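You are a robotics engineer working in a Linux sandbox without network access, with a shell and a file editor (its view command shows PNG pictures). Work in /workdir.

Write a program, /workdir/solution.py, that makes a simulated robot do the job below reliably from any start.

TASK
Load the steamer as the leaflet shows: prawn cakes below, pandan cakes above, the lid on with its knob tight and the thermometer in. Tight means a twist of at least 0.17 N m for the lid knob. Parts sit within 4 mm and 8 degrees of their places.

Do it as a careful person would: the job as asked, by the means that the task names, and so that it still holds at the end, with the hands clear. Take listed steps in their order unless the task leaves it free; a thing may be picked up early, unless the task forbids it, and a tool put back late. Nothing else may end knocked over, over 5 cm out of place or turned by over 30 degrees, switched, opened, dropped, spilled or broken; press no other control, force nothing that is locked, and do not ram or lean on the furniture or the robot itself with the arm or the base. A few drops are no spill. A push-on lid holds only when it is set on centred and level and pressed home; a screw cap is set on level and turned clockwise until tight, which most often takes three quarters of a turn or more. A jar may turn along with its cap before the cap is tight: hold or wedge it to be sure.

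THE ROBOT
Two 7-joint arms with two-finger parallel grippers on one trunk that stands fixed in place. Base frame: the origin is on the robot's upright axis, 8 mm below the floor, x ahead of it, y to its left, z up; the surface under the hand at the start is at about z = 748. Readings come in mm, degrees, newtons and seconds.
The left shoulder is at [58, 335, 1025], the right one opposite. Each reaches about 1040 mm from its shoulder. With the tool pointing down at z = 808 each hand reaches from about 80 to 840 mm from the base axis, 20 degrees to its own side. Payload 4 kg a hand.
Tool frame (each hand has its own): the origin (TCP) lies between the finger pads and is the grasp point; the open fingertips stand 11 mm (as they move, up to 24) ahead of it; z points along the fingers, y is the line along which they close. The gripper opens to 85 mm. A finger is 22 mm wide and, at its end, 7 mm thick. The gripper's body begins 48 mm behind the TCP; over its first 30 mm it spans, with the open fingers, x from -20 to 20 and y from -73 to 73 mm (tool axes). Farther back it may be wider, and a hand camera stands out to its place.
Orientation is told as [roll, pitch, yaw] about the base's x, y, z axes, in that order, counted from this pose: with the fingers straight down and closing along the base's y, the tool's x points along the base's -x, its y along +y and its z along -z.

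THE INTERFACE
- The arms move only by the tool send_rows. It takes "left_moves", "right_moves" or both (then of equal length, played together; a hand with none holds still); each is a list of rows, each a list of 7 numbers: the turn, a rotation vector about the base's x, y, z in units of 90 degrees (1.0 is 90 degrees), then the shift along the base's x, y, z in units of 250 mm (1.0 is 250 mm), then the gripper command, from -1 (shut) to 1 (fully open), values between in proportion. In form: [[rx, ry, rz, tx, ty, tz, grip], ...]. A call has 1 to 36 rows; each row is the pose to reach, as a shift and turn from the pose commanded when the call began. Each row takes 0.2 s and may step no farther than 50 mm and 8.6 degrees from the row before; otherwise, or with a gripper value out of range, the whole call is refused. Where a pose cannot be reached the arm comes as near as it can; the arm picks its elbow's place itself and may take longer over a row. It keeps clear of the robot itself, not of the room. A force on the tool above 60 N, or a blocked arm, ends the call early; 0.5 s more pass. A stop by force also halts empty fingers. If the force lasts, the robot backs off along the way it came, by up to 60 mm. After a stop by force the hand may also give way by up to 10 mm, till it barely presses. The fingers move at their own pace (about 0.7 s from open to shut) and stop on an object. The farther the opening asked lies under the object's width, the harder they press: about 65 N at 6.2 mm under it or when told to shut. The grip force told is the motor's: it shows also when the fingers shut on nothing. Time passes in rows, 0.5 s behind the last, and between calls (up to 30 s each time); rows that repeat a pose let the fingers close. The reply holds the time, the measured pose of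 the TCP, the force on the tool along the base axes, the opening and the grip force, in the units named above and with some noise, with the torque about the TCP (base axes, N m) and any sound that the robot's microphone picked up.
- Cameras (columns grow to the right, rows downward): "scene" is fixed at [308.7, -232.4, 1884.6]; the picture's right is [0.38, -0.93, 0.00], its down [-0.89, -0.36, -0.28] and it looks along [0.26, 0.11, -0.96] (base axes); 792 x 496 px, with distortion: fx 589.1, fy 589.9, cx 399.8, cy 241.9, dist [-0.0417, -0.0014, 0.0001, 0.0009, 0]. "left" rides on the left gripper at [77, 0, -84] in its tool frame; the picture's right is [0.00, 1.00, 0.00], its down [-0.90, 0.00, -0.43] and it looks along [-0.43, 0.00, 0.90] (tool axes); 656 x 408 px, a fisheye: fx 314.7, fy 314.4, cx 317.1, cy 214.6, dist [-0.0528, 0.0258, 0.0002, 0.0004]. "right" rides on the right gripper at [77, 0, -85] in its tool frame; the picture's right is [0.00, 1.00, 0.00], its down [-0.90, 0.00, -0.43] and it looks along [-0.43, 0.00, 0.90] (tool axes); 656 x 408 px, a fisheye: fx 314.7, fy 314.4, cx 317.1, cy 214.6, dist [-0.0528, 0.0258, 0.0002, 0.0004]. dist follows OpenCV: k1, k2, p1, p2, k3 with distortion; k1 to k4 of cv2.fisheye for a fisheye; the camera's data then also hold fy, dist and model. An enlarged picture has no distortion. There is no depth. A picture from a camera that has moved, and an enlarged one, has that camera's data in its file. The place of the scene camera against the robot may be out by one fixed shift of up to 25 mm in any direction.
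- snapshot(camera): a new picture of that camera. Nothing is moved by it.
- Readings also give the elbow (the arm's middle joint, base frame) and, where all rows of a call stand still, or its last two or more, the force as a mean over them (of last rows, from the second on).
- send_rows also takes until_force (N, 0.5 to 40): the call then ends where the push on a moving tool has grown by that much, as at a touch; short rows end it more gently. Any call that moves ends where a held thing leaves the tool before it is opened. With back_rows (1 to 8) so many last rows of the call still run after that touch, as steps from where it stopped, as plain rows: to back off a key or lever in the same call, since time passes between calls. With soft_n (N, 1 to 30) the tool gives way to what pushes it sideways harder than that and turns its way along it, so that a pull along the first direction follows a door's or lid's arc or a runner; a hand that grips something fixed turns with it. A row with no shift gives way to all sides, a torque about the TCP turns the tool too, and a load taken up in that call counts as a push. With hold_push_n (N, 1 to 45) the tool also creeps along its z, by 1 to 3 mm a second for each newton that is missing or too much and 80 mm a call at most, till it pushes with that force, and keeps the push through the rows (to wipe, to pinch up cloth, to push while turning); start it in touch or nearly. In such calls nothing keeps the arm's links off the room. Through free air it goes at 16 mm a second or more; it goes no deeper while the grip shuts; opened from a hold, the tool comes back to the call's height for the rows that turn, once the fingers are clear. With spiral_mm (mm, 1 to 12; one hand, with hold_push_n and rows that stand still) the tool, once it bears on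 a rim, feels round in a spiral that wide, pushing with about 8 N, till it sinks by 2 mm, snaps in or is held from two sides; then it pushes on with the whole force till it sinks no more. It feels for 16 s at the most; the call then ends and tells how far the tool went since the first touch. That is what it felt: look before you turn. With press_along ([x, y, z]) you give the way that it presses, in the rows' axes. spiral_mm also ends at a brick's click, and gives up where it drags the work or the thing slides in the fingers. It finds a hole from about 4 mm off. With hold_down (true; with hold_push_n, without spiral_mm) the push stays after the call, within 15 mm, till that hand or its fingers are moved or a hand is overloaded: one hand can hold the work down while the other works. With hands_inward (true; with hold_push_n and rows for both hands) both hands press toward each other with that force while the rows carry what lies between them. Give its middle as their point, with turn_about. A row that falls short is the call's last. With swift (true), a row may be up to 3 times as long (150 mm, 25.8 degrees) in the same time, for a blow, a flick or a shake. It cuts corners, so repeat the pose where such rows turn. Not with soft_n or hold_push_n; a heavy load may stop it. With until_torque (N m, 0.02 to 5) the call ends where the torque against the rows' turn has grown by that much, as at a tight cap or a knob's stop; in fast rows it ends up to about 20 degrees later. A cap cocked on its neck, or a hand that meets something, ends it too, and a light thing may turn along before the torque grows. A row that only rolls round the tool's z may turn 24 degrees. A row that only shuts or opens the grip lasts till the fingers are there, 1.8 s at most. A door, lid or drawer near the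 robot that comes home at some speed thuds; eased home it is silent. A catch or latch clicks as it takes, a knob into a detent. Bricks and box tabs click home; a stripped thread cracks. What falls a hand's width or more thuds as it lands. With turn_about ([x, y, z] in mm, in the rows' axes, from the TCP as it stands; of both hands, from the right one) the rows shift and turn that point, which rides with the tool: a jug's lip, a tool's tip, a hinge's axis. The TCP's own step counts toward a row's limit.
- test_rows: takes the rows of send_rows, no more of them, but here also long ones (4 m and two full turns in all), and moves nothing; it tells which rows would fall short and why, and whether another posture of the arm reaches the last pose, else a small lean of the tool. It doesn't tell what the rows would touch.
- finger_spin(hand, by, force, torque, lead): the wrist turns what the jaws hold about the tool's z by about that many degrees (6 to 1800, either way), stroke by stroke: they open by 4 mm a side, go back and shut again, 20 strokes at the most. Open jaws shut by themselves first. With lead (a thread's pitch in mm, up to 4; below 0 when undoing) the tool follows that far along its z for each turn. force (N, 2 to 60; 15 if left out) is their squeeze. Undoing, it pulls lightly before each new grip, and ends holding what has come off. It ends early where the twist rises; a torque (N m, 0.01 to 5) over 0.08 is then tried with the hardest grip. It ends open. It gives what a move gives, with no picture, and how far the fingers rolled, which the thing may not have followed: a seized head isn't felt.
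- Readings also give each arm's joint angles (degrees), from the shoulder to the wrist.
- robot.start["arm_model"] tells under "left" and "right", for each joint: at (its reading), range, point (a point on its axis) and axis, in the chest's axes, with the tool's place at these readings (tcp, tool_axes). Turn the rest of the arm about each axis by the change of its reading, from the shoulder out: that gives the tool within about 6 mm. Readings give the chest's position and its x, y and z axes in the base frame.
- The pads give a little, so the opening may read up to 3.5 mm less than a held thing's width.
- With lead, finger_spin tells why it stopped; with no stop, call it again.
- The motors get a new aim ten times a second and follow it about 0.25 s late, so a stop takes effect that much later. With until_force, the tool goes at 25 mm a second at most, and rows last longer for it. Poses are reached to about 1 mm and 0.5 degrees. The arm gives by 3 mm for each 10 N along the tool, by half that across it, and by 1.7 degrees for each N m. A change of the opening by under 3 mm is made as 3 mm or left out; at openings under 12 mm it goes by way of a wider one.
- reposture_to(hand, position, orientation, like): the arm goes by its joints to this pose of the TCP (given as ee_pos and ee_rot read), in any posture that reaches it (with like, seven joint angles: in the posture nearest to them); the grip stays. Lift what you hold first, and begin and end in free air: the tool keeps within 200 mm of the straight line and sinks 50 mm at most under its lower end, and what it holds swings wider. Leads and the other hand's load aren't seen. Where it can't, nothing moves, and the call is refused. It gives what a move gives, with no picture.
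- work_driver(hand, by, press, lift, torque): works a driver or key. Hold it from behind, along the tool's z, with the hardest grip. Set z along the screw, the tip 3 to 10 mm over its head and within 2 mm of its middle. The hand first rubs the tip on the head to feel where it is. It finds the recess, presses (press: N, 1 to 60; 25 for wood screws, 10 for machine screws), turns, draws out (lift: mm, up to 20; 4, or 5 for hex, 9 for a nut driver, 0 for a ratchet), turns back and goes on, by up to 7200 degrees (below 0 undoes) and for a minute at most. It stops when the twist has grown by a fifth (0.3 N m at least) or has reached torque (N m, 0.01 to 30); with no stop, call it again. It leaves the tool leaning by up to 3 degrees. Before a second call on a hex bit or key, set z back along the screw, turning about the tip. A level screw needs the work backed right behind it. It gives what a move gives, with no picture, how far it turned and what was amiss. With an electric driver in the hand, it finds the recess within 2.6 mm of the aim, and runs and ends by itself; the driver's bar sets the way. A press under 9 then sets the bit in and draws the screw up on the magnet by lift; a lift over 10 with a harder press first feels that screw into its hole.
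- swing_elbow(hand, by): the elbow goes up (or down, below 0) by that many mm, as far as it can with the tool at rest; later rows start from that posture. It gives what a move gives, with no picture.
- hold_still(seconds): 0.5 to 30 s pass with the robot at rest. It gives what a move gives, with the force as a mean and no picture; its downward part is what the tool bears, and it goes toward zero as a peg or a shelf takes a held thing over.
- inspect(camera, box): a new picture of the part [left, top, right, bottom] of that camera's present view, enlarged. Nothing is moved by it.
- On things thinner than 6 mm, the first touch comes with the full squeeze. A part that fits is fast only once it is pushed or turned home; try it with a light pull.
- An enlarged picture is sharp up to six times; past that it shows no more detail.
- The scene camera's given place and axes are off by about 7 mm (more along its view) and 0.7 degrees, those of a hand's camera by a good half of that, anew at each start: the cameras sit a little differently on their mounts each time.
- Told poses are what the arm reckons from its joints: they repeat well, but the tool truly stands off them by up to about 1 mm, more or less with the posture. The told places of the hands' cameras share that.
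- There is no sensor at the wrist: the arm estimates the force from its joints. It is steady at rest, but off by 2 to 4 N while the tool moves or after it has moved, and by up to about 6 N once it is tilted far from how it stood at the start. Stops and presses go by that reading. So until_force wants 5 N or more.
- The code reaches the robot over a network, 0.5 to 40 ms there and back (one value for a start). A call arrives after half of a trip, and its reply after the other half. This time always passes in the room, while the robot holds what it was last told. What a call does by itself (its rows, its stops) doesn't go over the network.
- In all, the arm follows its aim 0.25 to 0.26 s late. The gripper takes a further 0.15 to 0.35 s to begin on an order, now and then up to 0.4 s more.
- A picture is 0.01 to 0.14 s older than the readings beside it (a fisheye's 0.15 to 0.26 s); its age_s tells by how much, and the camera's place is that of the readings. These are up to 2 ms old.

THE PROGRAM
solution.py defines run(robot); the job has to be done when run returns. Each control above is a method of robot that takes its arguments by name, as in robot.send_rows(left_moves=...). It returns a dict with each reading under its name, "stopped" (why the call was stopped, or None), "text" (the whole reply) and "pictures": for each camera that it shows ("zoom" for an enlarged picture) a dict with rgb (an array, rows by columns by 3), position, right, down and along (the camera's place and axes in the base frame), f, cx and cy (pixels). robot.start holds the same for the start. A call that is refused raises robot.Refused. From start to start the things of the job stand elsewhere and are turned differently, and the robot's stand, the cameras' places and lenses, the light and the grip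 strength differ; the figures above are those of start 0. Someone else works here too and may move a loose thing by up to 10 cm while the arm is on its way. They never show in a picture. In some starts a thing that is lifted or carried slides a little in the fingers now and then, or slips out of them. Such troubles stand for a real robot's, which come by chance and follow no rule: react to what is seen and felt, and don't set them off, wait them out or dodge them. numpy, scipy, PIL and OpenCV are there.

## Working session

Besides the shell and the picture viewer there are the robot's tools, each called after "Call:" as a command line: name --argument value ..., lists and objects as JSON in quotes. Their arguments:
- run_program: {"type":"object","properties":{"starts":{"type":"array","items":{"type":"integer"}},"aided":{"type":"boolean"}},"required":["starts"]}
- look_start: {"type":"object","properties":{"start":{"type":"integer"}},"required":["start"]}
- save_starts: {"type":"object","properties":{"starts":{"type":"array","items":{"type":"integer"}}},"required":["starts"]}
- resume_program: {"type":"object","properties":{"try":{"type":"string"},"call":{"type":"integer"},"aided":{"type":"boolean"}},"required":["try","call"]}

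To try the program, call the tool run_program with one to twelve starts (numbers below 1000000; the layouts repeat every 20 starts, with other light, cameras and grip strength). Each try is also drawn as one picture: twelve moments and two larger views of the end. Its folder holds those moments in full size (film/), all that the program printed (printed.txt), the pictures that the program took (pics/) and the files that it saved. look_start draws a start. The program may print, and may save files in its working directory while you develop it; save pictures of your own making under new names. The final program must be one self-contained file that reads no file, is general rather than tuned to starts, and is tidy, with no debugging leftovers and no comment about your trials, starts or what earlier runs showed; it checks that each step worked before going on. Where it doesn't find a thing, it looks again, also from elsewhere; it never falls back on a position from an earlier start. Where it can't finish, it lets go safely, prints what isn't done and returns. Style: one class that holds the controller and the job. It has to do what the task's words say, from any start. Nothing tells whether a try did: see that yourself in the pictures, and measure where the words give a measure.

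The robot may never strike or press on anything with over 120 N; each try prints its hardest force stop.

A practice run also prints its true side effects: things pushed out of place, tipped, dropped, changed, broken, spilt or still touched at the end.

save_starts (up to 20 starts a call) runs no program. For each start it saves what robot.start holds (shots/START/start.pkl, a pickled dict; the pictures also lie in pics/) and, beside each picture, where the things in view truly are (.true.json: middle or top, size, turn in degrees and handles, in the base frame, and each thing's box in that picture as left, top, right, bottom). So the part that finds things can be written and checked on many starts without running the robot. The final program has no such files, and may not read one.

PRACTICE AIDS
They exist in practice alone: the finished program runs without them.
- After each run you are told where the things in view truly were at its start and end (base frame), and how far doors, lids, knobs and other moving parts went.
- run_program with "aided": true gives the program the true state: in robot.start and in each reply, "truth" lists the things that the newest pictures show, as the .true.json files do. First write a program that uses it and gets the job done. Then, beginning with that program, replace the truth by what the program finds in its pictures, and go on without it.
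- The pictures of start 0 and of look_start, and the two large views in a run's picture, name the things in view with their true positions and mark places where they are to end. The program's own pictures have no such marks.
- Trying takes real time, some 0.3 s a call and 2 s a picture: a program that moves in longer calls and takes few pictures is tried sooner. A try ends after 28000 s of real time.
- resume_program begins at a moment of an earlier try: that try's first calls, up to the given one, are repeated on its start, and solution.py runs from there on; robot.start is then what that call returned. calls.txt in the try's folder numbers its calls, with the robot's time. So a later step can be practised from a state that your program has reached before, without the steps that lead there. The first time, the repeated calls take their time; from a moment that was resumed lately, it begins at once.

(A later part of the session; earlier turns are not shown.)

```bash
cd /workdir && sed -n 1,400p dev/p3.py
```

```text
class SteamerLoader:
    """Controls the two arms and loads the steamer. A setback raises RuntimeError, and the step is tried again."""

    def __init__(self, robot):
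        self.robot, self.readings = robot, robot.start
        self.aim = {hand: self.reckon(hand) for hand in SIDE}
        self.opening = {hand: 85 for hand in SIDE}
        self.mount = {hand: np.zeros(6) for hand in SIDE}
        self.tier_views = {}
        self.table = 740.0                        # rough until the cameras have measured it
        self.parts = {}                           # by name; a held part keeps the place it was taken from
        self.held = {}                            # by hand: the part's name, place and axes in the tool's frame
        self.numbers = count(1)
        self.clutter = np.zeros((0, 3))
        self.free_spots = [np.array([550.0, 350, 0])]  # no furniture stands to the right of these
        self.top = "pot"                          # the steamer's uppermost part
        self.yaw = -90.0                          # where the lid's grommet is to point
        self.screwed = 0                          # how far the knob has been turned
        self.attempt = 0                          # how often the present step has been tried before
        self.vacated = []                         # where large parts have left room on the table

    # ------------------------------------------------------------ moving

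    def read(self, hand, name):
        return np.array(self.readings[f"{hand}_{name}"], float)

    def pose(self, hand):
        axes = Rotation.from_euler("xyz", self.read(hand, "ee_rot"), degrees=True).as_matrix() @ tool(180)
        return self.read(hand, "ee_pos"), axes

    def reckon(self, hand):
        """The hand's coordinates, with the heading wound as far as its wrist is."""
        at, axes = self.pose(hand)
        return coordinates(at, axes, bearing(at - SHOULDER[hand]) - SIDE[hand] * self.read(hand, "joint angles")[6])

    def play(self, hand, stops, shift=45, twist=8.4, **limits):
        """Goes through the stops. Returns whether one of the limits ended the move early."""
        way = [row for a, b in zip([self.aim[hand], *stops], stops) for row in steps(a, b, shift, twist)]
        while way:
            start, start_axes = pose_at(self.aim[hand])
            rows = ([*turn_of(axes @ start_axes.T) / 90, *(at - start) / 250, self.opening[hand] / 42.5 - 1]
                    for at, axes in map(pose_at, way[:36]))
            rows = np.array(list(takewhile(lambda row: norm(row[:3]) < 1.9, rows)))
            self.readings = self.robot.send_rows(**{f"{hand}_moves": rows.tolist()}, **limits)
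            self.aim[hand], way = way[len(rows) - 1], way[len(rows):]
            stopped = self.readings["stopped"]
            if stopped or "out of reach" in self.readings["text"]:
                self.aim[hand] = coordinates(*self.pose(hand), self.aim[hand][6])
                way = way and steps(self.aim[hand], way[0], shift, twist) + way[1:]
            if hand in self.held and not self.grips(hand):
                raise RuntimeError(f"the {self.part_with(hand)} slipped out of the {hand} hand")
            if stopped and not limits:
                raise RuntimeError(stopped)
            if stopped:
                return True
        return False

    def move(self, hand, at=None, axes=None, by=0, pause=0, **options):
        """Moves straight to a pose or by a shift, and stays there for some rows."""
        now, now_axes = pose_at(self.aim[hand])
        goal = coordinates((now if at is None else at) + by, now_axes if axes is None else axes, self.aim[hand][6])
        return self.play(hand, [goal] * (1 + pause), **options)

    def set_opening(self, hand, opening):
        self.opening[hand] = opening
        self.move(hand)

    def grips(self, hand):
        return self.read(hand, "opening") > self.opening[hand] + 0.8

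    def route(self, hand, goal):
        """Stops on the way to the goal that rise no higher than it takes to clear what stands there."""
        way = np.array([self.aim[hand], *steps(self.aim[hand], goal, 30, 8)])
        body, cylinders = hand_points(self.opening[hand]), self.obstacles()
        if hand in self.held:
            name, offset, turned = self.held[hand]
            shape = self.parts[name].shape
            load = offset + np.vstack([ring(shape.radius, 0, 20)[:, :3], Z * shape.height]) @ turned.T
            body = np.vstack([body, np.pad(load, [(0, 0), (0, 1)])])
            if shape is not GAUGE:
                way[:, 3:6] = turn(np.outer(way[:, 6] - goal[6], Z)) @ goal[3:6]
        for stop in way:
            stop[:3] -= overreach(hand, *pose_at(stop))
            points = stop[:3] + body[:, :3] @ pose_at(stop)[1].T
            aside = Y * min(0, (self.room_on_left(points) - body[:, 3]).min())
            near = cdist((points + aside)[:, :2], cylinders[:, :2]) < cylinders[:, 3] + body[:, 3:] + 14
            tops = np.where(near, cylinders[:, 2], 0).max(1, initial=self.table + 44)
            stop[:3] += aside + Z * max(0, (tops + body[:, 3] + 14 - points[:, 2]).max())
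        heights = maximum_filter1d(way[:, 2], 3)
        way[:, 2] = np.minimum(np.maximum.accumulate(heights), np.maximum.accumulate(heights[::-1])[::-1])
        way[:, :3] -= [overreach(hand, *pose_at(stop)) for stop in way]
        return [*way, goal]

    def travel(self, hand, at, axes, opening=None):
        """Goes to a pose in free air."""
        self.opening[hand] = opening or self.opening[hand]
        goal = coordinates(at - overreach(hand, at, axes), axes, bearing(at - SHOULDER[hand]))
        self.play(hand, self.route(hand, goal) + [goal])
        reached = coordinates(*self.pose(hand), goal[6])
        if norm(reached - goal) > 1.6:
            self.aim[hand] = reached
            self.play(hand, [goal, goal])
        if norm(coordinates(*self.pose(hand), goal[6]) - goal) > 10:
            raise RuntimeError(f"the {hand} arm does not get to its pose")

    def middle(self):
        return self.parts["pot"].at[1] if "pot" in self.parts else 0

    def park(self, hand):
        """Takes the hand out of the other one's way."""
        at = np.array([520, self.middle() + SIDE[hand] * 410, self.table + 240])
        at[1] += min(0, self.room_on_left(at[None])[0] - 95)
        if norm(self.aim[hand][:3] - at) > 30:
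            self.unwind(hand)
            self.travel(hand, at, tool(0))

    def unwind(self, hand):
        """Brings a wound-up arm back to its usual posture. A wrist that has flipped over is straightened for that."""
        joints = self.read(hand, "joint angles")
        if joints[[1, 5]].min() < 0 or abs(joints[[2, 4]]).max() > 55:
            lean, at = 45 * (joints[5] < 0), self.aim[hand][:3]
            high = np.array([520 + 3 * lean, SIDE[hand] * np.clip(SIDE[hand] * at[1], 220, 300), 1110])
            with suppress(self.robot.Refused):
                self.play(hand, self.route(hand, coordinates(high, tool(0, lean), 0)))
                self.readings = self.robot.reposture_to(hand=hand, position=high.tolist(),
                                                        orientation=[0, int(lean), 180], like=HOME_JOINTS)
            self.aim[hand] = self.reckon(hand)

    def make_ready(self, hand):
        self.park(OTHER[hand])
        self.unwind(hand)

    # ------------------------------------------------------------ choosing poses

    def obstacles(self, least=0):
        """Cylinders (x, y, top, radius) around the known parts of at least that radius."""
        rows = [(0, 0, 0, 0)]
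        for name, part in self.parts.items():
            if part.shape.radius >= least and all(name != load[0] for load in self.held.values()):
                bulk = np.array(part.shape.bulk)
                rows.append(np.column_stack([part.at + bulk[:, :3] @ part.axes.T, bulk[:, 3]]))
        return np.vstack(rows)

    def room_on_left(self, points):
        """Furniture may stand right beside the table, so the hands go no farther left than the job's things."""
        spots = np.array(self.free_spots)
        return (spots[:, 1] - 0.15 * abs(points[:, :1] - spots[:, 0])).max(1) - points[:, 1]

    def easiest(self, hand, poses, opening=85, penalties=0):
        """The pose that suits the arm best and leaves the hand most room, and its cost."""
        body, cylinders, costs = hand_points(opening), self.obstacles(), []
        cylinders = cylinders[norm(cylinders[:, :2] - poses[0][0][:2]) < 400]
        clutter = self.clutter[norm(self.clutter - poses[0][0]) < 170]
        clutter = np.pad(flat(clutter) + Z * (self.table + 44), [(0, 0), (0, 1)])
        finger = body[:, 3] == 0
        for at, axes in poses:
            points = at + body[:, :3] @ axes.T
            gaps = gaps_to(points, cylinders)
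            gaps[np.ix_(finger, norm(cylinders[:, :2] - points[finger, :2].mean(0)) < cylinders[:, 3])] = 99
            gaps = np.minimum(gaps.min(1, initial=99), self.room_on_left(points))
            gaps = np.minimum(gaps, points[:, 2] - self.table + 99 * finger) - body[:, 3]
            unknown = gaps_to(points, clutter).min(1, initial=99) - body[:, 3]
            costs.append(strain(hand, at, axes) + sum(excess(10, gaps[group].min(), 1) + excess(10, unknown[group].min(), 1.4)
                                                      for group in (finger, ~finger)))
        costs = np.add(costs, penalties)
        return poses[costs.argmin()], costs.min()

    # ------------------------------------------------------------ looking

    def picture(self, hand, at=None, radius=0):
        """The hand camera's whole view, or the enlarged surroundings of a point."""
        tcp, axes = self.pose(hand)
        if at is None:
            pic = self.robot.snapshot(camera=hand)["pictures"][hand]
        else:
            view = remounted(camera_at(self.robot.start["pictures"][hand], tcp + axes @ EYE, axes @ EYE_AXES), self.mount[hand])
            middle, half = project(view, at), view["f"] * radius / norm(at - view["position"])
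            corners = np.clip(np.add([middle.real, middle.imag], [[-half], [half]]), 0, view["rgb"].shape[1::-1])
            pic = self.robot.inspect(camera=hand, box=corners.astype(int).ravel().tolist())["pictures"]["zoom"]
        opening = self.read(hand, "opening") + 5 * (hand in self.held)
        return remounted({**pic, "hand": (tcp, axes, opening)}, self.mount[hand])

    def look_down(self, hand, at, distance, headings=range(-90, 91, 30), leans=range(-5, 46, 10)):
        """Aims the camera at a point, from straight above if the arm can."""
        ahead, options = bearing(at - SHOULDER[hand]), list(product(headings, leans))
        poses = [(at - axes @ (EYE + distance * EYE_AXES[:, 2]), axes) for axes in (tool(ahead + a, b) for a, b in options)]
        self.make_ready(hand)
        pose, _ = self.easiest(hand, poses, penalties=[((lean - 25) / 6) ** 2 for _, lean in options])
        self.travel(hand, *pose, 85)

    def sweep(self, hand, rounds, first=()):
        """Pictures of the hand's side of the table; each round looks from other places."""
        changes = np.array([(0, 0, 0), (70, 50, -45), (-60, -40, 30)])[:rounds]
        views = [(change + view) * [1, SIDE[hand], SIDE[hand]] + Y * self.middle() for change in changes for view in VANTAGES[hand]]
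        for x, y, heading in [(*spot[:2], 0) for spot in first] + views:
            self.look_down(hand, np.array([x, y, self.table]), 390, [heading, heading - 45 * SIDE[hand]])
            yield self.picture(hand)

    def hidden(self, pic, points, margin, least):
        """Whether the lines of sight to these points pass near a known part of at least that radius."""
        cylinders, eye = self.obstacles(least), pic["position"]
        slopes = (points - eye) / (points[:, 2:] - eye[2])
        return np.any([gaps_to(eye + slopes * (self.table + z - eye[2]), cylinders).min(1) < margin
                       for z in (0, 20, 40, 70, 100, 140, 180, 220, 260) if self.table + z < eye[2]], axis=0)

    def remember(self, name, part):
        self.parts[name] = part
        self.free_spots.append(part.at + Y * (part.shape.radius + 36))
        return part

    def note_cakes(self, pic):
        middles = circles(pic, 23.3, self.table + 26, 0.5)
        for middle in middles[~self.hidden(pic, middles, 3, 50)][:20]:
            cup = fit(pic, CUP, [(middle - Z * 26, UPRIGHT)], 3, SLIDE)
            plain = angle(Z, pic["position"] - middle) < 47 and in_sight(pic, middle + ring(20, 0, 12)[:, :3]).all()
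            if plain and cup.score > 0.55 and flavour_of(pic, cup):
                known = [name for name, part in self.parts.items() if part.shape is CUP and norm(part.at - cup.at) < 40]
                self.remember(known[0] if known else f"{flavour_of(pic, cup)} cake {next(self.numbers)}", cup)

    def note_clutter(self, pic):
        def plain(points):
            return (unit(pic["position"] - points) @ Z > 0.84) & in_sight(pic, points)

        points = clutter_in(pic, self.table)[0]
        points = points[plain(points)]
        self.clutter = np.vstack([self.clutter[~plain(self.clutter)], points[~self.hidden(pic, points, 9, 0)]])

    def look_closely(self, hand, shape, at):
        """Measures a part from above, if it is there. One that rests flat gets the height of its level."""
        small, levels = shape.radius < 50, self.table + LEVELS
        level = levels[abs(levels - at[2]).argmin()] if self.on_steamer(at) else self.table
        at, middle = flat(at) + Z * level, flat(at) + Z * (level + shape.height / 2)
        self.look_down(hand, middle, 230 if small else 260)
        part = locate(self.picture(hand, middle, 60 if small else 145), shape, at, 25, SLIDE_TURN if shape is POT else FREE)
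        if part.score < 0.45:
            return None
        if small:
            self.look_down(hand, part.at, 230, leans=(-5, 50))     # a slanting view tells it from things of another height
            again = fit(self.picture(hand, part.at, 60), shape, [(part.at, part.axes)], 8, SLIDE_TURN)
            return part if again.score > 0.45 and norm(again.at - part.at) < 3 else None
        if abs(part.at[2] - level) < 4 and angle(part.axes[:, 2], Z) < 1.5:
            return part._replace(at=flat(part.at) + Z * level, axes=turn(Z * bearing(part.axes[:, 0])))
        return part if abs(part.at[2] - level) < 30 else None

    def likely_places(self, hand, pic, shape):
        """Where in the job's part of the table the hand's present view seems to show such a part, the likeliest first."""
        def best(guesses, least):
            return [flat(f.at) + Z * self.table for f in sorted(guesses, key=lambda f: -f.score)[:4] if f.score > least]

        places = candidates(pic, shape, self.table)
        mine = SIDE[hand] * places[:, 1] > -30 if shape is TIER else abs(places[:, 1] - self.middle()) < 720
        places = places[mine & ~self.hidden(pic, places, 3, 0)][:12]
        places = best([locate(pic, shape, at, 22, SLIDE_TURN) for at in places], 0.3)
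        if shape.radius > 50:
            return places
        return best([locate(self.picture(hand, at + Z * 15, 55), shape, at, 25, SLIDE_TURN) for at in places], 0.5)

    def examine(self, hand, name, shape):
        """Measures a part where it was last seen, or else searches the table for it."""
        last = self.parts.get(name)
        part = last and self.look_closely(hand, shape, last.at)
        if part:
            return self.remember(name, part)
        if name == self.top != "pot":
            raise RuntimeError(f"the {name} is not to be seen on the steamer")
        self.parts.pop(name, None)
        for pic in self.sweep(hand, 3, [last.at] if last else []):
            for at in self.likely_places(hand, pic, shape):
                if part := self.look_closely(hand, shape, at):
                    return self.remember(name, part)
        raise RuntimeError(f"the {name} is nowhere to be seen")

    def on_steamer(self, at):
        return "pot" in self.parts and norm(flat(at - self.parts["pot"].at)) < POT.radius

    def to_centre(self, part, most):
        """The shift, of that length at most, that brings a part over the pot's middle."""
        shift = flat(self.parts["pot"].at - part.at)
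        return unit(shift) * min(norm(shift), most)

    # ------------------------------------------------------------ handling

    def in_hand(self, hand):
        (at, axes), (name, offset, turned) = self.pose(hand), self.held[hand]
        return self.parts[name]._replace(at=at + axes @ offset, axes=axes @ turned)

    def hold(self, hand, name, part):
        at, axes = self.pose(hand)
        self.held[hand] = name, (part.at - at) @ axes, axes.T @ part.axes

    def part_with(self, hand):
        part, name = self.in_hand(hand), self.held.pop(hand)[0]
        self.parts[name] = part
        return name

    def holding(self, hand, at, axes):
        """The tool pose that brings the held part to this pose."""
        _, offset, turned = self.held[hand]
        return at - axes @ turned.T @ offset, axes @ turned.T

    def close_on(self, hand, name, part):
        self.parts[name] = part
        self.set_opening(hand, part.shape.grip.firm)
        if not self.grips(hand) or self.read(hand, "opening") > part.shape.grip.loose - 4:
            self.set_opening(hand, part.shape.grip.wide)
            raise RuntimeError(f"the fingers did not close on the {name}")
        self.hold(hand, name, part)

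    def grasp(self, hand, name, at, axes):
        """Takes a part with the tool at this pose, after a last look from just above it."""
        part = self.parts[name]
        self.make_ready(hand)
        self.travel(hand, at - 48 * axes[:, 2], axes, part.shape.grip.loose if self.on_steamer(part.at) else part.shape.grip.wide)
        pic = self.picture(hand, part.at, 50) if part.shape.radius < 20 else self.picture(hand)
        seen = fit(pic, part.shape, [(part.at, part.axes)], 8, SLIDE_TURN)
        if seen.score < 0.35:
            raise RuntimeError(f"the {name} is not where it was")
        if part.shape is GAUGE:
            seen = part
        at = at + seen.at - part.at
        if self.move(hand, at - 30 * axes[:, 2], until_force=8) or self.move(hand, at, until_force=8):
            self.move(hand, by=-30 * axes[:, 2])
            raise RuntimeError(f"the fingers met something at the {name}")
        self.close_on(hand, name, seen)
        self.move(hand, by=Z * 24, shift=8)

    def regard(self, hand):
        """Measures how the part sits in the fingers, in which it may have slid."""
        part, (tcp, axes) = self.in_hand(hand), self.pose(hand)
        pic = self.picture(hand, tcp + 14 * axes[:, 2], 40) if part.shape.radius < 50 else self.picture(hand)
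        seen = in_fingers(pic, part)
        if seen.score < 0.3:
            raise RuntimeError(f"the {self.held[hand][0]} does not sit in the fingers as it should")
        self.hold(hand, self.held[hand][0], seen)

    def seat(self, hand, at, axes, depth):
        """Lowers the held part by touch; where it does not sink into its place, tries again just beside."""
        tcp, turned = self.holding(hand, at, axes)
        for aside in [0 * Z, *1.5 * toward(np.arange(0, 360, 60))]:
            if self.move(hand, tcp + aside + Z * (depth + 4), turned, until_force=10):
                break
            self.move(hand, tcp + aside - Z * 2, shift=2.5, until_force=6)
            if self.pose(hand)[0][2] - tcp[2] < depth * 0.55:
                return
            self.move(hand, by=Z * 4)
        self.move(hand, by=Z * 20)
        raise RuntimeError(f"the {self.held[hand][0]} does not go into its place")

    def release(self, hand):
        self.set_opening(hand, self.parts[self.part_with(hand)].shape.grip.loose)
        self.move(hand, by=Z * 36, shift=12, pause=1)

    def set_down(self, hand, at, axes):
        self.travel(hand, *self.holding(hand, at + Z * 30, axes))
        self.move(hand, by=Z * -22, until_force=8)
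        self.move(hand, by=Z * -10, shift=2, until_force=5)
        self.release(hand)

    def put_back(self, hand):
        """Sets the held part down where it was taken from."""
        self.unwind(hand)
        part = self.parts[self.held[hand][0]]
        poses = [self.holding(hand, part.at, turn(Z * a) @ part.axes) for a in range(0, 360, 12)]
        self.set_down(hand, part.at, self.easiest(hand, poses, part.shape.grip.loose)[0][1] @ self.held[hand][2])

    def carry(self, hand, name, place, by):
        """Takes an upright part and seats it at the place, turned by that angle or one that comes to the same."""
        part, plans = self.parts[name], []
        shape = part.shape
        leans = (0, 12, -12) if shape.radius > 50 else (0, 12, 22, 32, -15)
        for lean, side, first in product(leans, (1, -1)[:1 + bool(shape.grip.out)], range(0, shape.period, 12)):
            headings = np.arange(first, 360, shape.period)
            (pick, cost), (put, more) = (self.easiest(hand, [grip_pose(shape, at, a, lean, side) for a in turns], shape.grip.wide)
                                         for at, turns in ((part.at, headings), (place + Z * 24, headings + by)))
            plans.append((cost + more + (lean / 8) ** 2, pick, put))
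        _, pick, put = min(plans, key=lambda plan: plan[0])
        axes = put[1] @ pick[1].T @ turn(Z * bearing(part.axes[:, 0]))
        self.grasp(hand, name, *pick)
        if hand == "right" and shape.radius > 50 and not self.on_steamer(part.at):
            self.vacated.append(part.at)
        self.travel(hand, *self.holding(hand, place + Z * 26, axes))
        self.regard(hand)
        if shape is KNOB:
            place = self.steady_top(self.picture(hand)).at + Z * KNOB_SEAT
        self.seat(hand, place, axes, NESTING)
        self.release(hand)

    def steady_top(self, pic):
        """The steamer's uppermost part as this picture, taken from just above it, shows it."""
        top = self.parts[self.top]
        seen = fit(pic, top.shape, [(top.at, top.axes)], 10, SLIDE)
        if seen.score < 0.2:
            raise RuntimeError("the steamer is not where it was")
        return seen

    # ------------------------------------------------------------ the job: each step returns True once it is seen done

    def view_tier(self, hand, name):
```

```bash
cd /workdir && sed -n 401,900p dev/p3.py; cat dev/h.py dev/mk.sh
```

```text
        """Looks at a tier from several sides, which tells how the camera sits on the hand."""
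        tier, views = self.examine(hand, name, TIER), []
        middle = tier.at + Z * 12
        for heading, lean, distance in ((0, 25, 330), (75, 35, 230), (75, 5, 210), (-75, 0, 210)):
            self.look_down(hand, middle, distance, [SIDE[hand] * heading], [lean])
            pic = self.picture(hand, middle, 95)
            views.append((pic, fit(pic, TIER, [(tier.at + Z * z, tier.axes) for z in range(-10, 11, 2)], 20, FREE, tries=3)))
        self.tier_views[hand] = views
        return min(seen.score for _, seen in views) > 0.4 and mount_errors([views])[2] < 0.7

    def survey(self):
        errors, self.table, _ = mount_errors(list(self.tier_views.values()))
        self.mount = dict(zip(self.tier_views, errors))
        self.parts = {name: part._replace(at=flat(part.at) + Z * self.table) for name, part in self.parts.items()}
        pot = self.examine("right", "pot", POT)
        pics = [pic for hand in ("right", "left") for pic in self.sweep(hand, 1)]
        self.parts.update({f"leaflet {k}": leaflet for k, leaflet in enumerate(leaflets_in(pics, pot.at))})
        for note, pic in product((self.note_cakes, self.note_clutter), pics):
            note(pic)
        return True

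    def stack(self, hand, name, shape):
        """Sets a tier or the lid on the steamer, centred over the pot and turned like it."""
        if not self.brought(name):
            base = self.examine(hand, self.top, self.parts[self.top].shape if self.top in self.parts else POT)
            turned = wrap(bearing(base.axes[:, 0]) - self.yaw, base.shape.period)
            self.yaw += turned * (base.shape is POT or abs(turned) > 5)
        base, part = self.parts[self.top], self.examine(hand, name, shape)
        place = base.at + self.to_centre(base, 0.9) + Z * (base.shape.height - NESTING)
        by = wrap(self.yaw - bearing(part.axes[:, 0]), shape.period)
        if norm(part.at - place) > 2.8 or angle(part.axes[:, 2], Z) > 1.5 or abs(by) > (7 if shape is LID else 4):
            return self.carry(hand, name, place, by)
        self.top = name
        return True

    def loose_cakes(self, flavour):
        return [name for name in self.parts if name.startswith(flavour)]

    def fill(self, flavour):
        """Sets one more cake in the top tier."""
        tier = self.parts[self.top]
        loaded = [part.at for name, part in self.parts.items() if name.startswith("loaded")]
        holes = [hole for hole in (HOLES + Z * CUP_SEAT) @ tier.axes.T if all(norm(tier.at + hole - at) > 20 for at in loaded)]
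        if not holes:
            return True
        for hand in SIDE:
            pics = self.sweep(hand, 3)
            while len(self.loose_cakes(flavour)) < len(holes) and (pic := next(pics, None)):
                self.note_cakes(pic)
        if not self.loose_cakes(flavour):
            raise RuntimeError(f"no more {flavour} cakes are to be seen")
        hand, name, hole, pick, put = self.plan_cake(self.loose_cakes(flavour), holes)
        try:
            self.load_cake(hand, name, hole, pick, put)
        except RuntimeError:
            self.let_go(hand)
            self.find_cake(hand, name)
            raise

    def plan_cake(self, names, holes):
        """Shares the holes out so that every cake can be brought to its own, and picks the easiest one."""
        middle, styles = self.parts[self.top].at, list(product(SIDE, (0, 12, 22, -15)))
        picks = {(name, hand, lean): self.easiest(hand, [grip_pose(CUP, self.parts[name].at, a, lean) for a in range(0, 360, 12)],
                                                  CUP.grip.wide, excess(SIDE[hand] * (middle - self.parts[name].at)[1], 100, 10))
                 for name in names for hand, lean in styles}
        puts = [{(hand, lean): self.easiest(hand, [grip_pose(CUP, middle + hole + Z * 54, bearing(hole) + a, lean) for a in (0, 180)],
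                                            CUP.grip.loose, (lean / 8) ** 2) for hand, lean in styles} for hole in holes]
        costs = np.array([[[picks[(name, *style)][1] + put[style][1] for style in styles] for put in puts] for name in names])
        plans = []
        for cake, hole in zip(*linear_sum_assignment(costs.min(2))):
            name, (hand, lean) = names[cake], styles[costs[cake, hole].argmin()]
            pick, cost = picks[name, hand, lean]
            urgency = 1000 * self.on_steamer(self.parts[name].at) + 20 * self.on_steamer(self.aim[hand][:3]) - cost
            plans.append((urgency, hand, name, holes[hole], pick, puts[hole][hand, lean][0]))
        return max(plans, key=lambda plan: plan[0])[1:]

    def load_cake(self, hand, name, hole, pick, put):
        self.grasp(hand, name, *pick)
        self.travel(hand, *put)
        self.regard(hand)
        place, axes = self.steady_top(self.picture(hand)).at + hole, self.in_hand(hand).axes
        self.seat(hand, place, turn(swing(axes[:, 2], Z)) @ axes, 10)
        self.release(hand)
        pic = self.picture(hand, place + Z * 20, 70)
        with suppress(RuntimeError):
            place = self.steady_top(pic).at + hole
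        cup = cup_near(pic, place, 9)
        if cup.score < 0.4 or norm(flat(cup.at - place)) > 4 or angle(cup.axes[:, 2], Z) > 5:
            raise RuntimeError(f"the {name} does not sit in its hole")
        self.parts[f"loaded {name}"] = self.parts.pop(name)._replace(at=place)

    def find_cake(self, hand, name):
        """Looks for a cake that has gone astray."""
        last = self.parts.pop(name).at
        tier = self.examine(hand, self.top, TIER)
        pic = self.picture(hand, tier.at + Z * 30, 110)
        for middle in circles(pic, 23.3, tier.at[2] + CUP_SEAT + 28, 0.4)[:8]:
            cup = refine([pic], CUP, middle - Z * 26, UPRIGHT, SHIFT_TILT)
            if cup.score > 0.5 and flavour_of(pic, cup) and all(norm(cup.at - part.at) > 25 for part in self.parts.values() if part.shape is CUP):
                self.parts[name] = cup
                return
        self.note_cakes(next(self.sweep(hand, 1, [last])))

    def brought(self, name):
        return name in self.parts and self.on_steamer(self.parts[name].at)

    def knob_on(self, seat):
        self.look_down("right", seat, 200, leans=(-5, 50))
        seen = fit(self.picture("right", seat + Z * 15, 45), KNOB, [(seat, UPRIGHT)], 8, SLIDE)
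        return seen.score > 0.4 and norm(seen.at - seat) < 5

    def set_knob(self):
        seat = self.parts["lid"].at + Z * KNOB_SEAT
        if self.brought("knob") and self.knob_on(seat):
            return True
        self.examine("right", "knob", KNOB)
        self.note_clutter(self.picture("right"))
        self.carry("right", "knob", seat, 0)

    def tighten(self):
        """The left hand screws the knob down, while the right one holds the lid by its grommet."""
        lid = self.examine("right", "lid", KNOBBED_LID)
        seat, ahead = lid.at + Z * KNOB_SEAT, bearing(lid.at - SHOULDER["left"])
        short = norm(overreach("left", *grip_pose(KNOB, seat, 0)))
        lean, half = (short / 3.2, 50) if short > 11 else (0, 100)
        self.park("right")
        self.travel("left", *grip_pose(KNOB, seat + Z * 20, ahead - half, lean), KNOB.grip.loose)
        seat += np.mean([self.knob_offset(seat, heading, lean) for heading in (ahead - half, ahead + half)], 0)
        seat += self.hold_lid(lid)
        if self.round_knob(seat, ahead + half, lean, until_force=10):
            raise RuntimeError("the fingers met something at the knob")
        for _ in range(1300 // half):
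            self.set_opening("left", KNOB.grip.firm)
            if not self.grips("left"):
                raise RuntimeError("the fingers did not close on the knob")
            if tight := self.stroke(seat - Z * 0.5, ahead - half, lean):
                break
            self.set_opening("left", 44)
            self.round_knob(seat, ahead + half, lean)
        self.set_opening("right", 36)
        self.round_knob(seat, self.aim["left"][6] + wrap(self.yaw - bearing(lid.axes[:, 0])), lean)
        self.move("left", by=Z * -2)
        self.set_opening("left", 44)
        for hand in SIDE:
            self.move(hand, by=Z * 20, shift=10)
        self.screwed *= tight                     # a knob that never gets tight has not taken the thread
        return tight

    def hold_lid(self, lid):
        """Pinches the grommet and eases the lid up and off the tier's wall. Returns how far that has moved the knob."""
        at, axes = fork_pose(lid.at, bearing(lid.axes[:, 0]))
        self.travel("right", at + Z * 22, axes, 24)
        if self.move("right", at, shift=4, until_force=8) and self.aim["right"][2] > at[2] + 3:
            raise RuntimeError("the fingers met something at the grommet")
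        self.set_opening("right", 0)
        if not self.grips("right"):
            raise RuntimeError("the fingers did not close on the grommet")
        shift = flat(self.parts["upper tier"].at - lid.at)
        shift = unit(shift) * min(norm(shift), 2) * (norm(shift) < 5)
        self.move("right", *fork_pose(lid.at + shift + Z * 3, bearing(lid.axes[:, 0])), shift=1.5)
        return shift + Z * 2

    def sunk(self):
        return Z * THREAD_PITCH * min(self.screwed / 360, THREAD_TURNS)

    def round_knob(self, seat, heading, lean, **limits):
        """Takes the left hand round the knob's axis to that heading."""
        start = self.aim["left"][6]
        headings = np.linspace(start, heading, 2 + int(abs(heading - start) / 23))
        stops = [coordinates(*grip_pose(KNOB, seat - self.sunk(), a, lean), a) for a in headings]
        stopped = self.play("left", stops, twist=8.4 if lean else 23.5, **limits)
        self.screwed += (start - self.aim["left"][6]) * (self.opening["left"] <= KNOB.grip.firm)
        return stopped

    def knob_offset(self, seat, heading, lean):
        self.round_knob(seat + Z * 20, heading, lean)
        knob = fit(self.picture("left", seat + Z * 20, 40), KNOB, [(seat - self.sunk(), UPRIGHT)], 6, SLIDE)
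        if knob.score < 0.4:
            raise RuntimeError("the knob is not where it was")
        return flat(knob.at - seat)

    def stroke(self, seat, end, lean):
        """Turns the gripped knob: briskly while the thread runs free, then by feel. Returns whether it is tight."""
        brisk = min(360 * THREAD_TURNS - 40 - self.screwed, self.aim["left"][6] - end)
        if brisk > 1:
            self.round_knob(seat, self.aim["left"][6] - brisk, lean, until_torque=0.7)
        if self.aim["left"][6] < end + 1:
            return False
        self.set_opening("left", 0)
        self.set_opening("right", 19)
        if self.turn_by_feel(seat, end, lean):
            return True
        self.set_opening("right", 0)
        return False

    def turn_by_feel(self, seat, end, lean):
        """The twist shows in how far the loose grommet pushes the right hand aside, about 1 mm for 0.12 N m.

        The left arm gives way as well, and is aimed against that so that the lid stays centred.
        Weak fingers may slip on the tight knob, so a lesser twist that lasts will also do.
        """
        bias, strained = 0, 0
        while (heading := self.aim["left"][6]) > end + 1:
            give = (self.pose("right")[0] - self.aim["right"][:3]) @ toward(self.yaw - 90)
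            strained += give > 1.6
            if give > 2.6 or strained > 9:
                self.round_knob(seat, heading + give + 1.5, lean)
                return True
            bias = np.clip(bias + 0.7 * flat(grip_pose(KNOB, seat, heading, lean)[0] - self.pose("left")[0]), -4, 4)
            self.round_knob(seat + bias, heading - min(4, 3.9 - give), lean)
        return False

    def straighten_lid(self):
        """Eases the lid back by its knob if it has followed the tightening; lifted, it puts no twist on the thread."""
        lid = self.examine("right", "lid", KNOBBED_LID)
        by, shift = wrap(self.yaw - bearing(lid.axes[:, 0])), self.to_centre(lid, 3.5)
        if abs(by) < 4 and norm(shift) < 1.6 + self.attempt:
            return True
        knob = lid.at + Z * KNOB_SEAT - self.sunk()
        poses = [grip_pose(KNOB, knob + Z * 24, a, lean) for a in range(-60, 91, 15) for lean in (0, 12)]
        self.travel("right", *self.easiest("right", poses, KNOB.grip.loose)[0], KNOB.grip.loose)
        self.move("right", by=Z * -24, until_force=10)
        self.close_on("right", "knob", Found(KNOB, knob, UPRIGHT, 1))
        self.move("right", by=Z * 3, shift=1.5)
        self.move("right", *self.holding("right", knob + shift + Z * 3, turn(Z * by)), shift=1, twist=2)
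        self.move("right", by=Z * -3, shift=1.5)
        self.release("right")

    def gauge_place(self):
        return self.parts["lid"].at + self.parts["lid"].axes @ GROMMET + Z * 6

    def gauge_grip(self, gauge, slant):
        """The easiest grip across the dial of a lying thermometer, its stem at that slant to the fingers, and its cost."""
        poses, body = [], hand_points(GAUGE.grip.loose)
        for roll in range(0, 360, 6):
            axes = gauge.axes @ turn(Z * roll) @ turn(Y * -slant)
            at, up = gauge.at - 14 * axes[:, 2], Z - axes[2, 1] * axes[:, 1]
            if angle(axes[:, 2], -Z) < 51 and abs(axes[2, 1]) < 0.45:
                lowest = (at + body[body[:, 3] == 0, :3] @ axes.T)[:, 2].min()
                poses.append((at + up / up[2] * max(0, self.table + 3 - lowest), axes))
        penalties = [(angle(axes[:, 2], -Z) / 12) ** 2 + (axes[2, 1] / 0.07) ** 2 for _, axes in poses]
        return self.easiest("right", poses, GAUGE.grip.wide, penalties) if poses else (None, np.inf)

    def insertion(self, offset, turned):
        """The tool pose that holds the thermometer just over the grommet, with the hand away from the knob, and its cost."""
        above, headings = self.gauge_place() + Z * (GAUGE.height + 8), range(0, 360, 12)
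        return self.easiest("right", [(above - tool(a) @ turned.T @ offset, tool(a) @ turned.T) for a in headings],
                            GAUGE.grip.loose, [excess(abs(wrap(a - self.yaw - 180)), 40, 3) for a in headings])

    def resting(self, slant):
        """How to stand the thermometer on its edge where another part has left room: the tool's axes, the dial's place, the cost."""
        plans = []
        for spot, heading, droop in product(self.vacated, range(0, 360, 20), (0, 8)):
            gauge = Found(GAUGE, spot + Z * GAUGE.radius, turn(Z * heading) @ turn(Y * (90 - droop)), 1)
            put, cost = self.gauge_grip(gauge, slant)
            plans.append((put and put[1], gauge.at, cost + droop + (self.gauge_grip(gauge, -75)[1] if put else 0)))
        return min(plans, key=lambda plan: plan[2])

    def gauge_in(self):
        place = self.gauge_place()
        self.look_down("right", place, 170, leans=(-5, 50))
        seen = fit(self.picture("right", place, 40), GAUGE, [(place + Z * z, tool(0)) for z in range(0, 21, 2)], 3, SHIFT, tries=11)
        return seen.score > 0.4 and norm(seen.at - place) < 5

    def insert_gauge(self):
        """Takes the thermometer and puts it in; if it lies the wrong way for that, first stands it on its edge."""
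        if self.brought("thermometer") and self.gauge_in():
            return True
        if self.attempt:
            self.examine("right", "lid", KNOBBED_LID)
        gauge, plans = self.examine("right", "thermometer", GAUGE), []
        self.note_clutter(self.picture("right"))
        for slant in range(-145, 146, 10):
            pick, cost = self.gauge_grip(gauge, slant)
            if pick and -90 < slant < -60:
                plans.append((cost + self.insertion(14 * Z, turn(Y * slant))[1] + ((slant + 75) / 8) ** 2, pick, slant, None))
            elif pick:
                *rest, more = self.resting(slant)
                plans.append((cost + more + 40, pick, slant, rest))
        _, pick, slant, rest = min(plans, key=lambda plan: plan[0])
        self.parts["thermometer"] = gauge._replace(axes=pick[1] @ turn(Y * slant))
        self.grasp("right", "thermometer", *pick)
        if rest:
            return self.set_down("right", rest[1], rest[0] @ self.held["right"][2])
        self.travel("right", *self.insertion(*self.held["right"][1:])[0])
        self.regard("right")
        axes = self.in_hand("right").axes
        self.seat("right", self.gauge_place(), turn(swing(axes[:, 2], -Z)) @ axes, 30)
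        self.release("right")

    def stand_back(self):
        for hand in SIDE:
            self.park(hand)
        return True

    def let_go(self, hand):
        """Frees the hand: what it carries is put back, anything else is let go of where it is."""
        for _ in range(3):
            try:
                if hand in self.held:
                    return self.put_back(hand)
                self.set_opening(hand, min(self.read(hand, "opening") + 8, 85))
                return self.move(hand, by=Z * 30, shift=15)
            except Exception as setback:
                print(f"Setback: {setback}")

    def persist(self, step, tries):
        for self.attempt in range(tries):
            try:
                if step():
                    return True
            except Exception as setback:
                print(f"Setback: {setback}")
                for hand in sorted(SIDE, key=lambda h: h in self.held):
                    self.let_go(hand)
        return False

    def job(self):
        return [("measuring the left camera", partial(self.view_tier, "left", "lower tier"), 4),
                ("measuring the right camera", partial(self.view_tier, "right", "upper tier"), 4),
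                ("surveying the table", self.survey, 3),
                ("the lower tier", partial(self.stack, "left", "lower tier", TIER), 7),
                ("the prawn cakes", partial(self.fill, "prawn"), 14),
                ("the upper tier", partial(self.stack, "right", "upper tier", TIER), 7),
                ("the pandan cakes", partial(self.fill, "pandan"), 14),
                ("the lid", partial(self.stack, "right", "lid", LID), 7),
                ("the knob", self.set_knob, 6),
                ("tightening the knob", self.tighten, 3),
                ("straightening the lid", self.straighten_lid, 4),
                ("the thermometer", self.insert_gauge, 9)]

    def run(self):
        job = self.job()
        while job and self.persist(*job[0][1:]):
            job.pop(0)
        self.persist(self.stand_back, 3)
        print("Not done: " + ", ".join(label for label, _, _ in job) if job else "The steamer is loaded.")


def run(robot):
    SteamerLoader(robot).run()


# ======== development harness
import sys, time, pickle, traceback
np.set_printoptions(precision=1,suppress=True,linewidth=220)
T0=time.time(); LOG=open('log.txt','w',1); _print=print; S={'n':0,'truth':None,'me':None,'calls':0}
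def log(*a): _print('%4.0f %5.0f #%d'%(time.time()-T0,S['me'].readings['time_s'] if S['me'] else 0,S['calls']),*a,file=LOG)
def print(*a): log('PRINT',*a); _print(*a)
NAMES={id(POT):'steamer pot',id(TIER):'steamer tier',id(CUP):'cake',id(LID):'steamer lid',id(KNOBBED_LID):'steamer lid',id(KNOB):'lid knob',id(GAUGE):'thermometer',id(LEAFLET):'leaflet'}
def versus(f):
    n=NAMES.get(id(f.shape),'?'); c=f.at+f.axes[:,2]*(15 if f.shape is GAUGE else f.shape.height/2)
    L=[t for t in S['truth'] or [] if t['name'].endswith(n)]
    s='%s %s yaw %.1f tilt %.1f score %.2f'%(n,f.at,bearing(f.axes[:,0]),angle(f.axes[:,2],-Z if f.shape is GAUGE else Z),f.score)
    if L:
        t=min(L,key=lambda t:norm(c-t['centre'])); s+=' ERR %s yaw %.1f ttilt %d'%(c-t['centre'],wrap(bearing(f.axes[:,0])-t['yaw'],f.shape.period) if f.shape.period>12 else 0,t['tilt'])
    return s
def wrapf(name):
    g=globals()[name]
    def w(*a,**k):
        r=g(*a,**k); c=sys._getframe(1).f_code.co_name
        if c not in('locate','<listcomp>'): log('   ',name,c,versus(r))
        return r
    globals()[name]=w
wrapf('fit'); wrapf('locate')
class Counted:
    def __init__(s,r): s.r=r; s.start=r.start; s.Refused=r.Refused
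    def __getattr__(s,k):
        def f(**kw): S['calls']+=1; return getattr(s.r,k)(**kw)
        return f
class Dev(SteamerLoader):
    def play(s,h,stops,*a,**k):
        f=sys._getframe(1); c=f.f_code.co_name+'<'+f.f_back.f_code.co_name
        try: return super().play(h,stops,*a,**k)
        finally:
            r=s.readings; ex=[l[:160] for l in r['text'].split('\n') if not l.startswith(('stops so','left_','right_','chest','time_s','left joints','right joints','stopped'))]
            e=coordinates(*s.pose(h),stops[-1][6])-stops[-1]
            log(h[0],c,s.pose(h)[0],'h%.0f l%.0f'%(s.aim[h][6],norm(s.aim[h][3:6])),'e',e[:3],'%.1f'%norm(e[3:]),'F',s.read(h,'contact_force'),'M%.2f'%s.read(h,'moment')[2],'o',r[h+'_opening'],r[h+'_gripper_force'],'j',np.round(r[h+'_joint angles']).astype(int),(r['stopped'] or '')[:110],ex or '',*(['GIVE',(s.pose('right')[0]-s.aim['right'][:3])[:2],s.read('right','contact_force')[0],'S%.0f'%s.screwed] if 'round_knob' in c else []))
    def picture(s,h,*a):
        p=super().picture(h,*a); S['n']+=1; c=sys._getframe(1).f_code.co_name
        q={k:v for k,v in p.items() if k!='rgb'}; q['png']=cv2.imencode('.png',p['rgb'])[1]; q['truth']=S['truth']; q['table']=s.table; q['held']=s.in_hand(h)[1:3] if h in s.held else None; q['top']=s.parts[s.top][1:3] if s.top in s.parts else None
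        pickle.dump(q,open('p%03d.pkl'%S['n'],'wb')); log('PIC',S['n'],h,c); return p
    def state(s):
        d={k:v for k,v in s.__dict__.items() if k not in('robot','readings','tier_views')}
        d['parts']={n:(NAMES[id(p.shape)],*p[1:]) for n,p in s.parts.items()}; d['lens']={h:{k:v for k,v in s.robot.start['pictures'][h].items() if k!='rgb'} for h in SIDE}; return d
    def persist(s,step,tries):
        S['step']=S.get('step',-1)+1; pickle.dump((S['calls'],S['step'],s.state()),open('state%d.pkl'%S['step'],'wb'))
        log('STEP',S['step'],getattr(step,'func',step).__name__); r=super().persist(step,tries)
        if S['step']==2:
            log('table',s.table,s.mount,'clutter',len(s.clutter))
            for n,p in s.parts.items(): log('   ',n,p.at,'%.2f'%p.score)
        return r
    def job(s): return super().job()[S.get('step',-1)+1:LAST]
    def let_go(s,h):
        if sys.exc_info()[1]: log('TRACE',[f.name for f in traceback.extract_tb(sys.exc_info()[2])],sys.exc_info()[1])
        return super().let_go(h)
LAST=99; RESUME=None
def run(robot):
    r=Counted(robot)
    for k in('snapshot','inspect'):
        def f(k=k,**kw):
            S['calls']+=1; x=getattr(robot,k)(**kw); S['truth']=x.get('truth'); return x
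        setattr(r,k,f)
    me=S['me']=Dev(r)
    if RESUME:
        import base64; S['calls'],step,d=pickle.loads(base64.b64decode(RESUME)); S['step']=step-1; sh={NAMES[id(x)]:x for x in(POT,TIER,CUP,KNOBBED_LID,LID,KNOB,GAUGE,LEAFLET)}
        r.start=dict(r.start,pictures={h:dict(v,rgb=np.zeros((408,656,3),np.uint8)) for h,v in d.pop('lens').items()})
        d['parts']={n:Found(sh[p[0]],*p[1:]) for n,p in d['parts'].items()}; me.__dict__.update(d)
    try: me.run()
    except Exception: log(traceback.format_exc()); raise
    log('END cpu',time.process_time())
#!/bin/bash
# usage: mk.sh [LAST] [statefile]   or   mk.sh final
cd /workdir
cat dev/p1.py dev/p2.py dev/p3.py > dev/sol.py
if [ "$1" = final ]; then cp dev/sol.py solution.py; else
cat dev/sol.py dev/h.py > solution.py
echo "LAST=${1:-99}" >> solution.py
if [ -n "$2" ]; then echo "RESUME='$(base64 -w0 $2)'" >> solution.py; python3 -c "import pickle;print('call',pickle.load(open('$2','rb'))[0])"; fi
fi
python3 -m py_compile solution.py && wc -l dev/sol.py
```

```bash
cd /workdir && cat dev/sl.py; ls runs | sed 's/_.*//' | uniq | tr '\n' ' '; python3 dev/sl.py $(ls runs | sed 's/_.*//' | uniq | tail -22) 2>&1 | cut -c1-260 | tail -60
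```

```text
"""slip events: the call, and the truth after it"""
import sys,glob,re,pickle,numpy as np
for d in sorted(sum((glob.glob(f'/workdir/runs/{r}*') for r in sys.argv[1:]),[])):
    L=open(d+'/log.txt').readlines()
    def short(l): return re.sub(r' +',' ',re.sub(r' e \[.*? o ',' o ',re.sub(r' j \[[^]]*\]','',l))).replace('[ ','[').strip().split(' ',1)[1][:170]
    for i,l in enumerate(L):
        if 'left the tool' in l and 'PRINT' not in l and 'TRACE' not in l:
            print(d.split('/')[-1],short(L[i-1])[:80]); print('     ',short(l))
            n=next((int(x.split('PIC')[1].split()[0]) for x in L[i:] if ' PIC ' in x),None)
            if n:
                T=[t for k in (n,n+1,n+2) for t in pickle.load(open(f'{d}/p{k:03d}.pkl','rb'))['truth'] or []]
                print('      p',n,{(t['name'][:6],*t['centre'],t['tilt']) for t in T if t['tilt']>3 and 'cake' in t['name']})
002 003 004 005 006 007 008 009 010 011 012 013 014 018 019 020 021 022 023 024 025 026 027 028 029 030 031 032 033 034 035 036 037 038 039 040 041 042 043 tmp 023_start13 560 #313 r move<set_opening [806.4 -419.2 772.6] h-122 l45 o 32.9 31.0
      562 #314 r move<grasp [806.2 -419.3 796.1] h-122 l45 o 28.1 0.3 stopped in row 3 (right hand): the held thing left the tool; the commanded pose is now the measured one
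      p 85 set()
023_start13 597 #333 r move<grasp [809.3 -417.5 795.8] h-117 l45 o 32.9 31.5
      598 #334 r travel<insert_gauge [779. -376. 832.3] h-98 l45 o 28.1 0.0 stopped in row 4 (right hand): the held thing left the tool; the commanded pose is now the measured 
      p 90 set()
025_start9 145 #76 r play<move [691.1 -402.9 786.5] h0 l0 o 4.6 61.7
      147 #77 r play<move [690.7 -402.7 810.6] h-0 l0 o 0.0 52.0 stopped in row 3 (right hand): the held thing left the tool; the commanded pose is now the measured one
      p 30 set()
Traceback (most recent call last):
  File "/workdir/dev/sl.py", line 4, in <module>
    L=open(d+'/log.txt').readlines()
      ~~~~^^^^^^^^^^^^^^
FileNotFoundError: [Errno 2] No such file or directory: '/workdir/runs/027_start18/log.txt'
```

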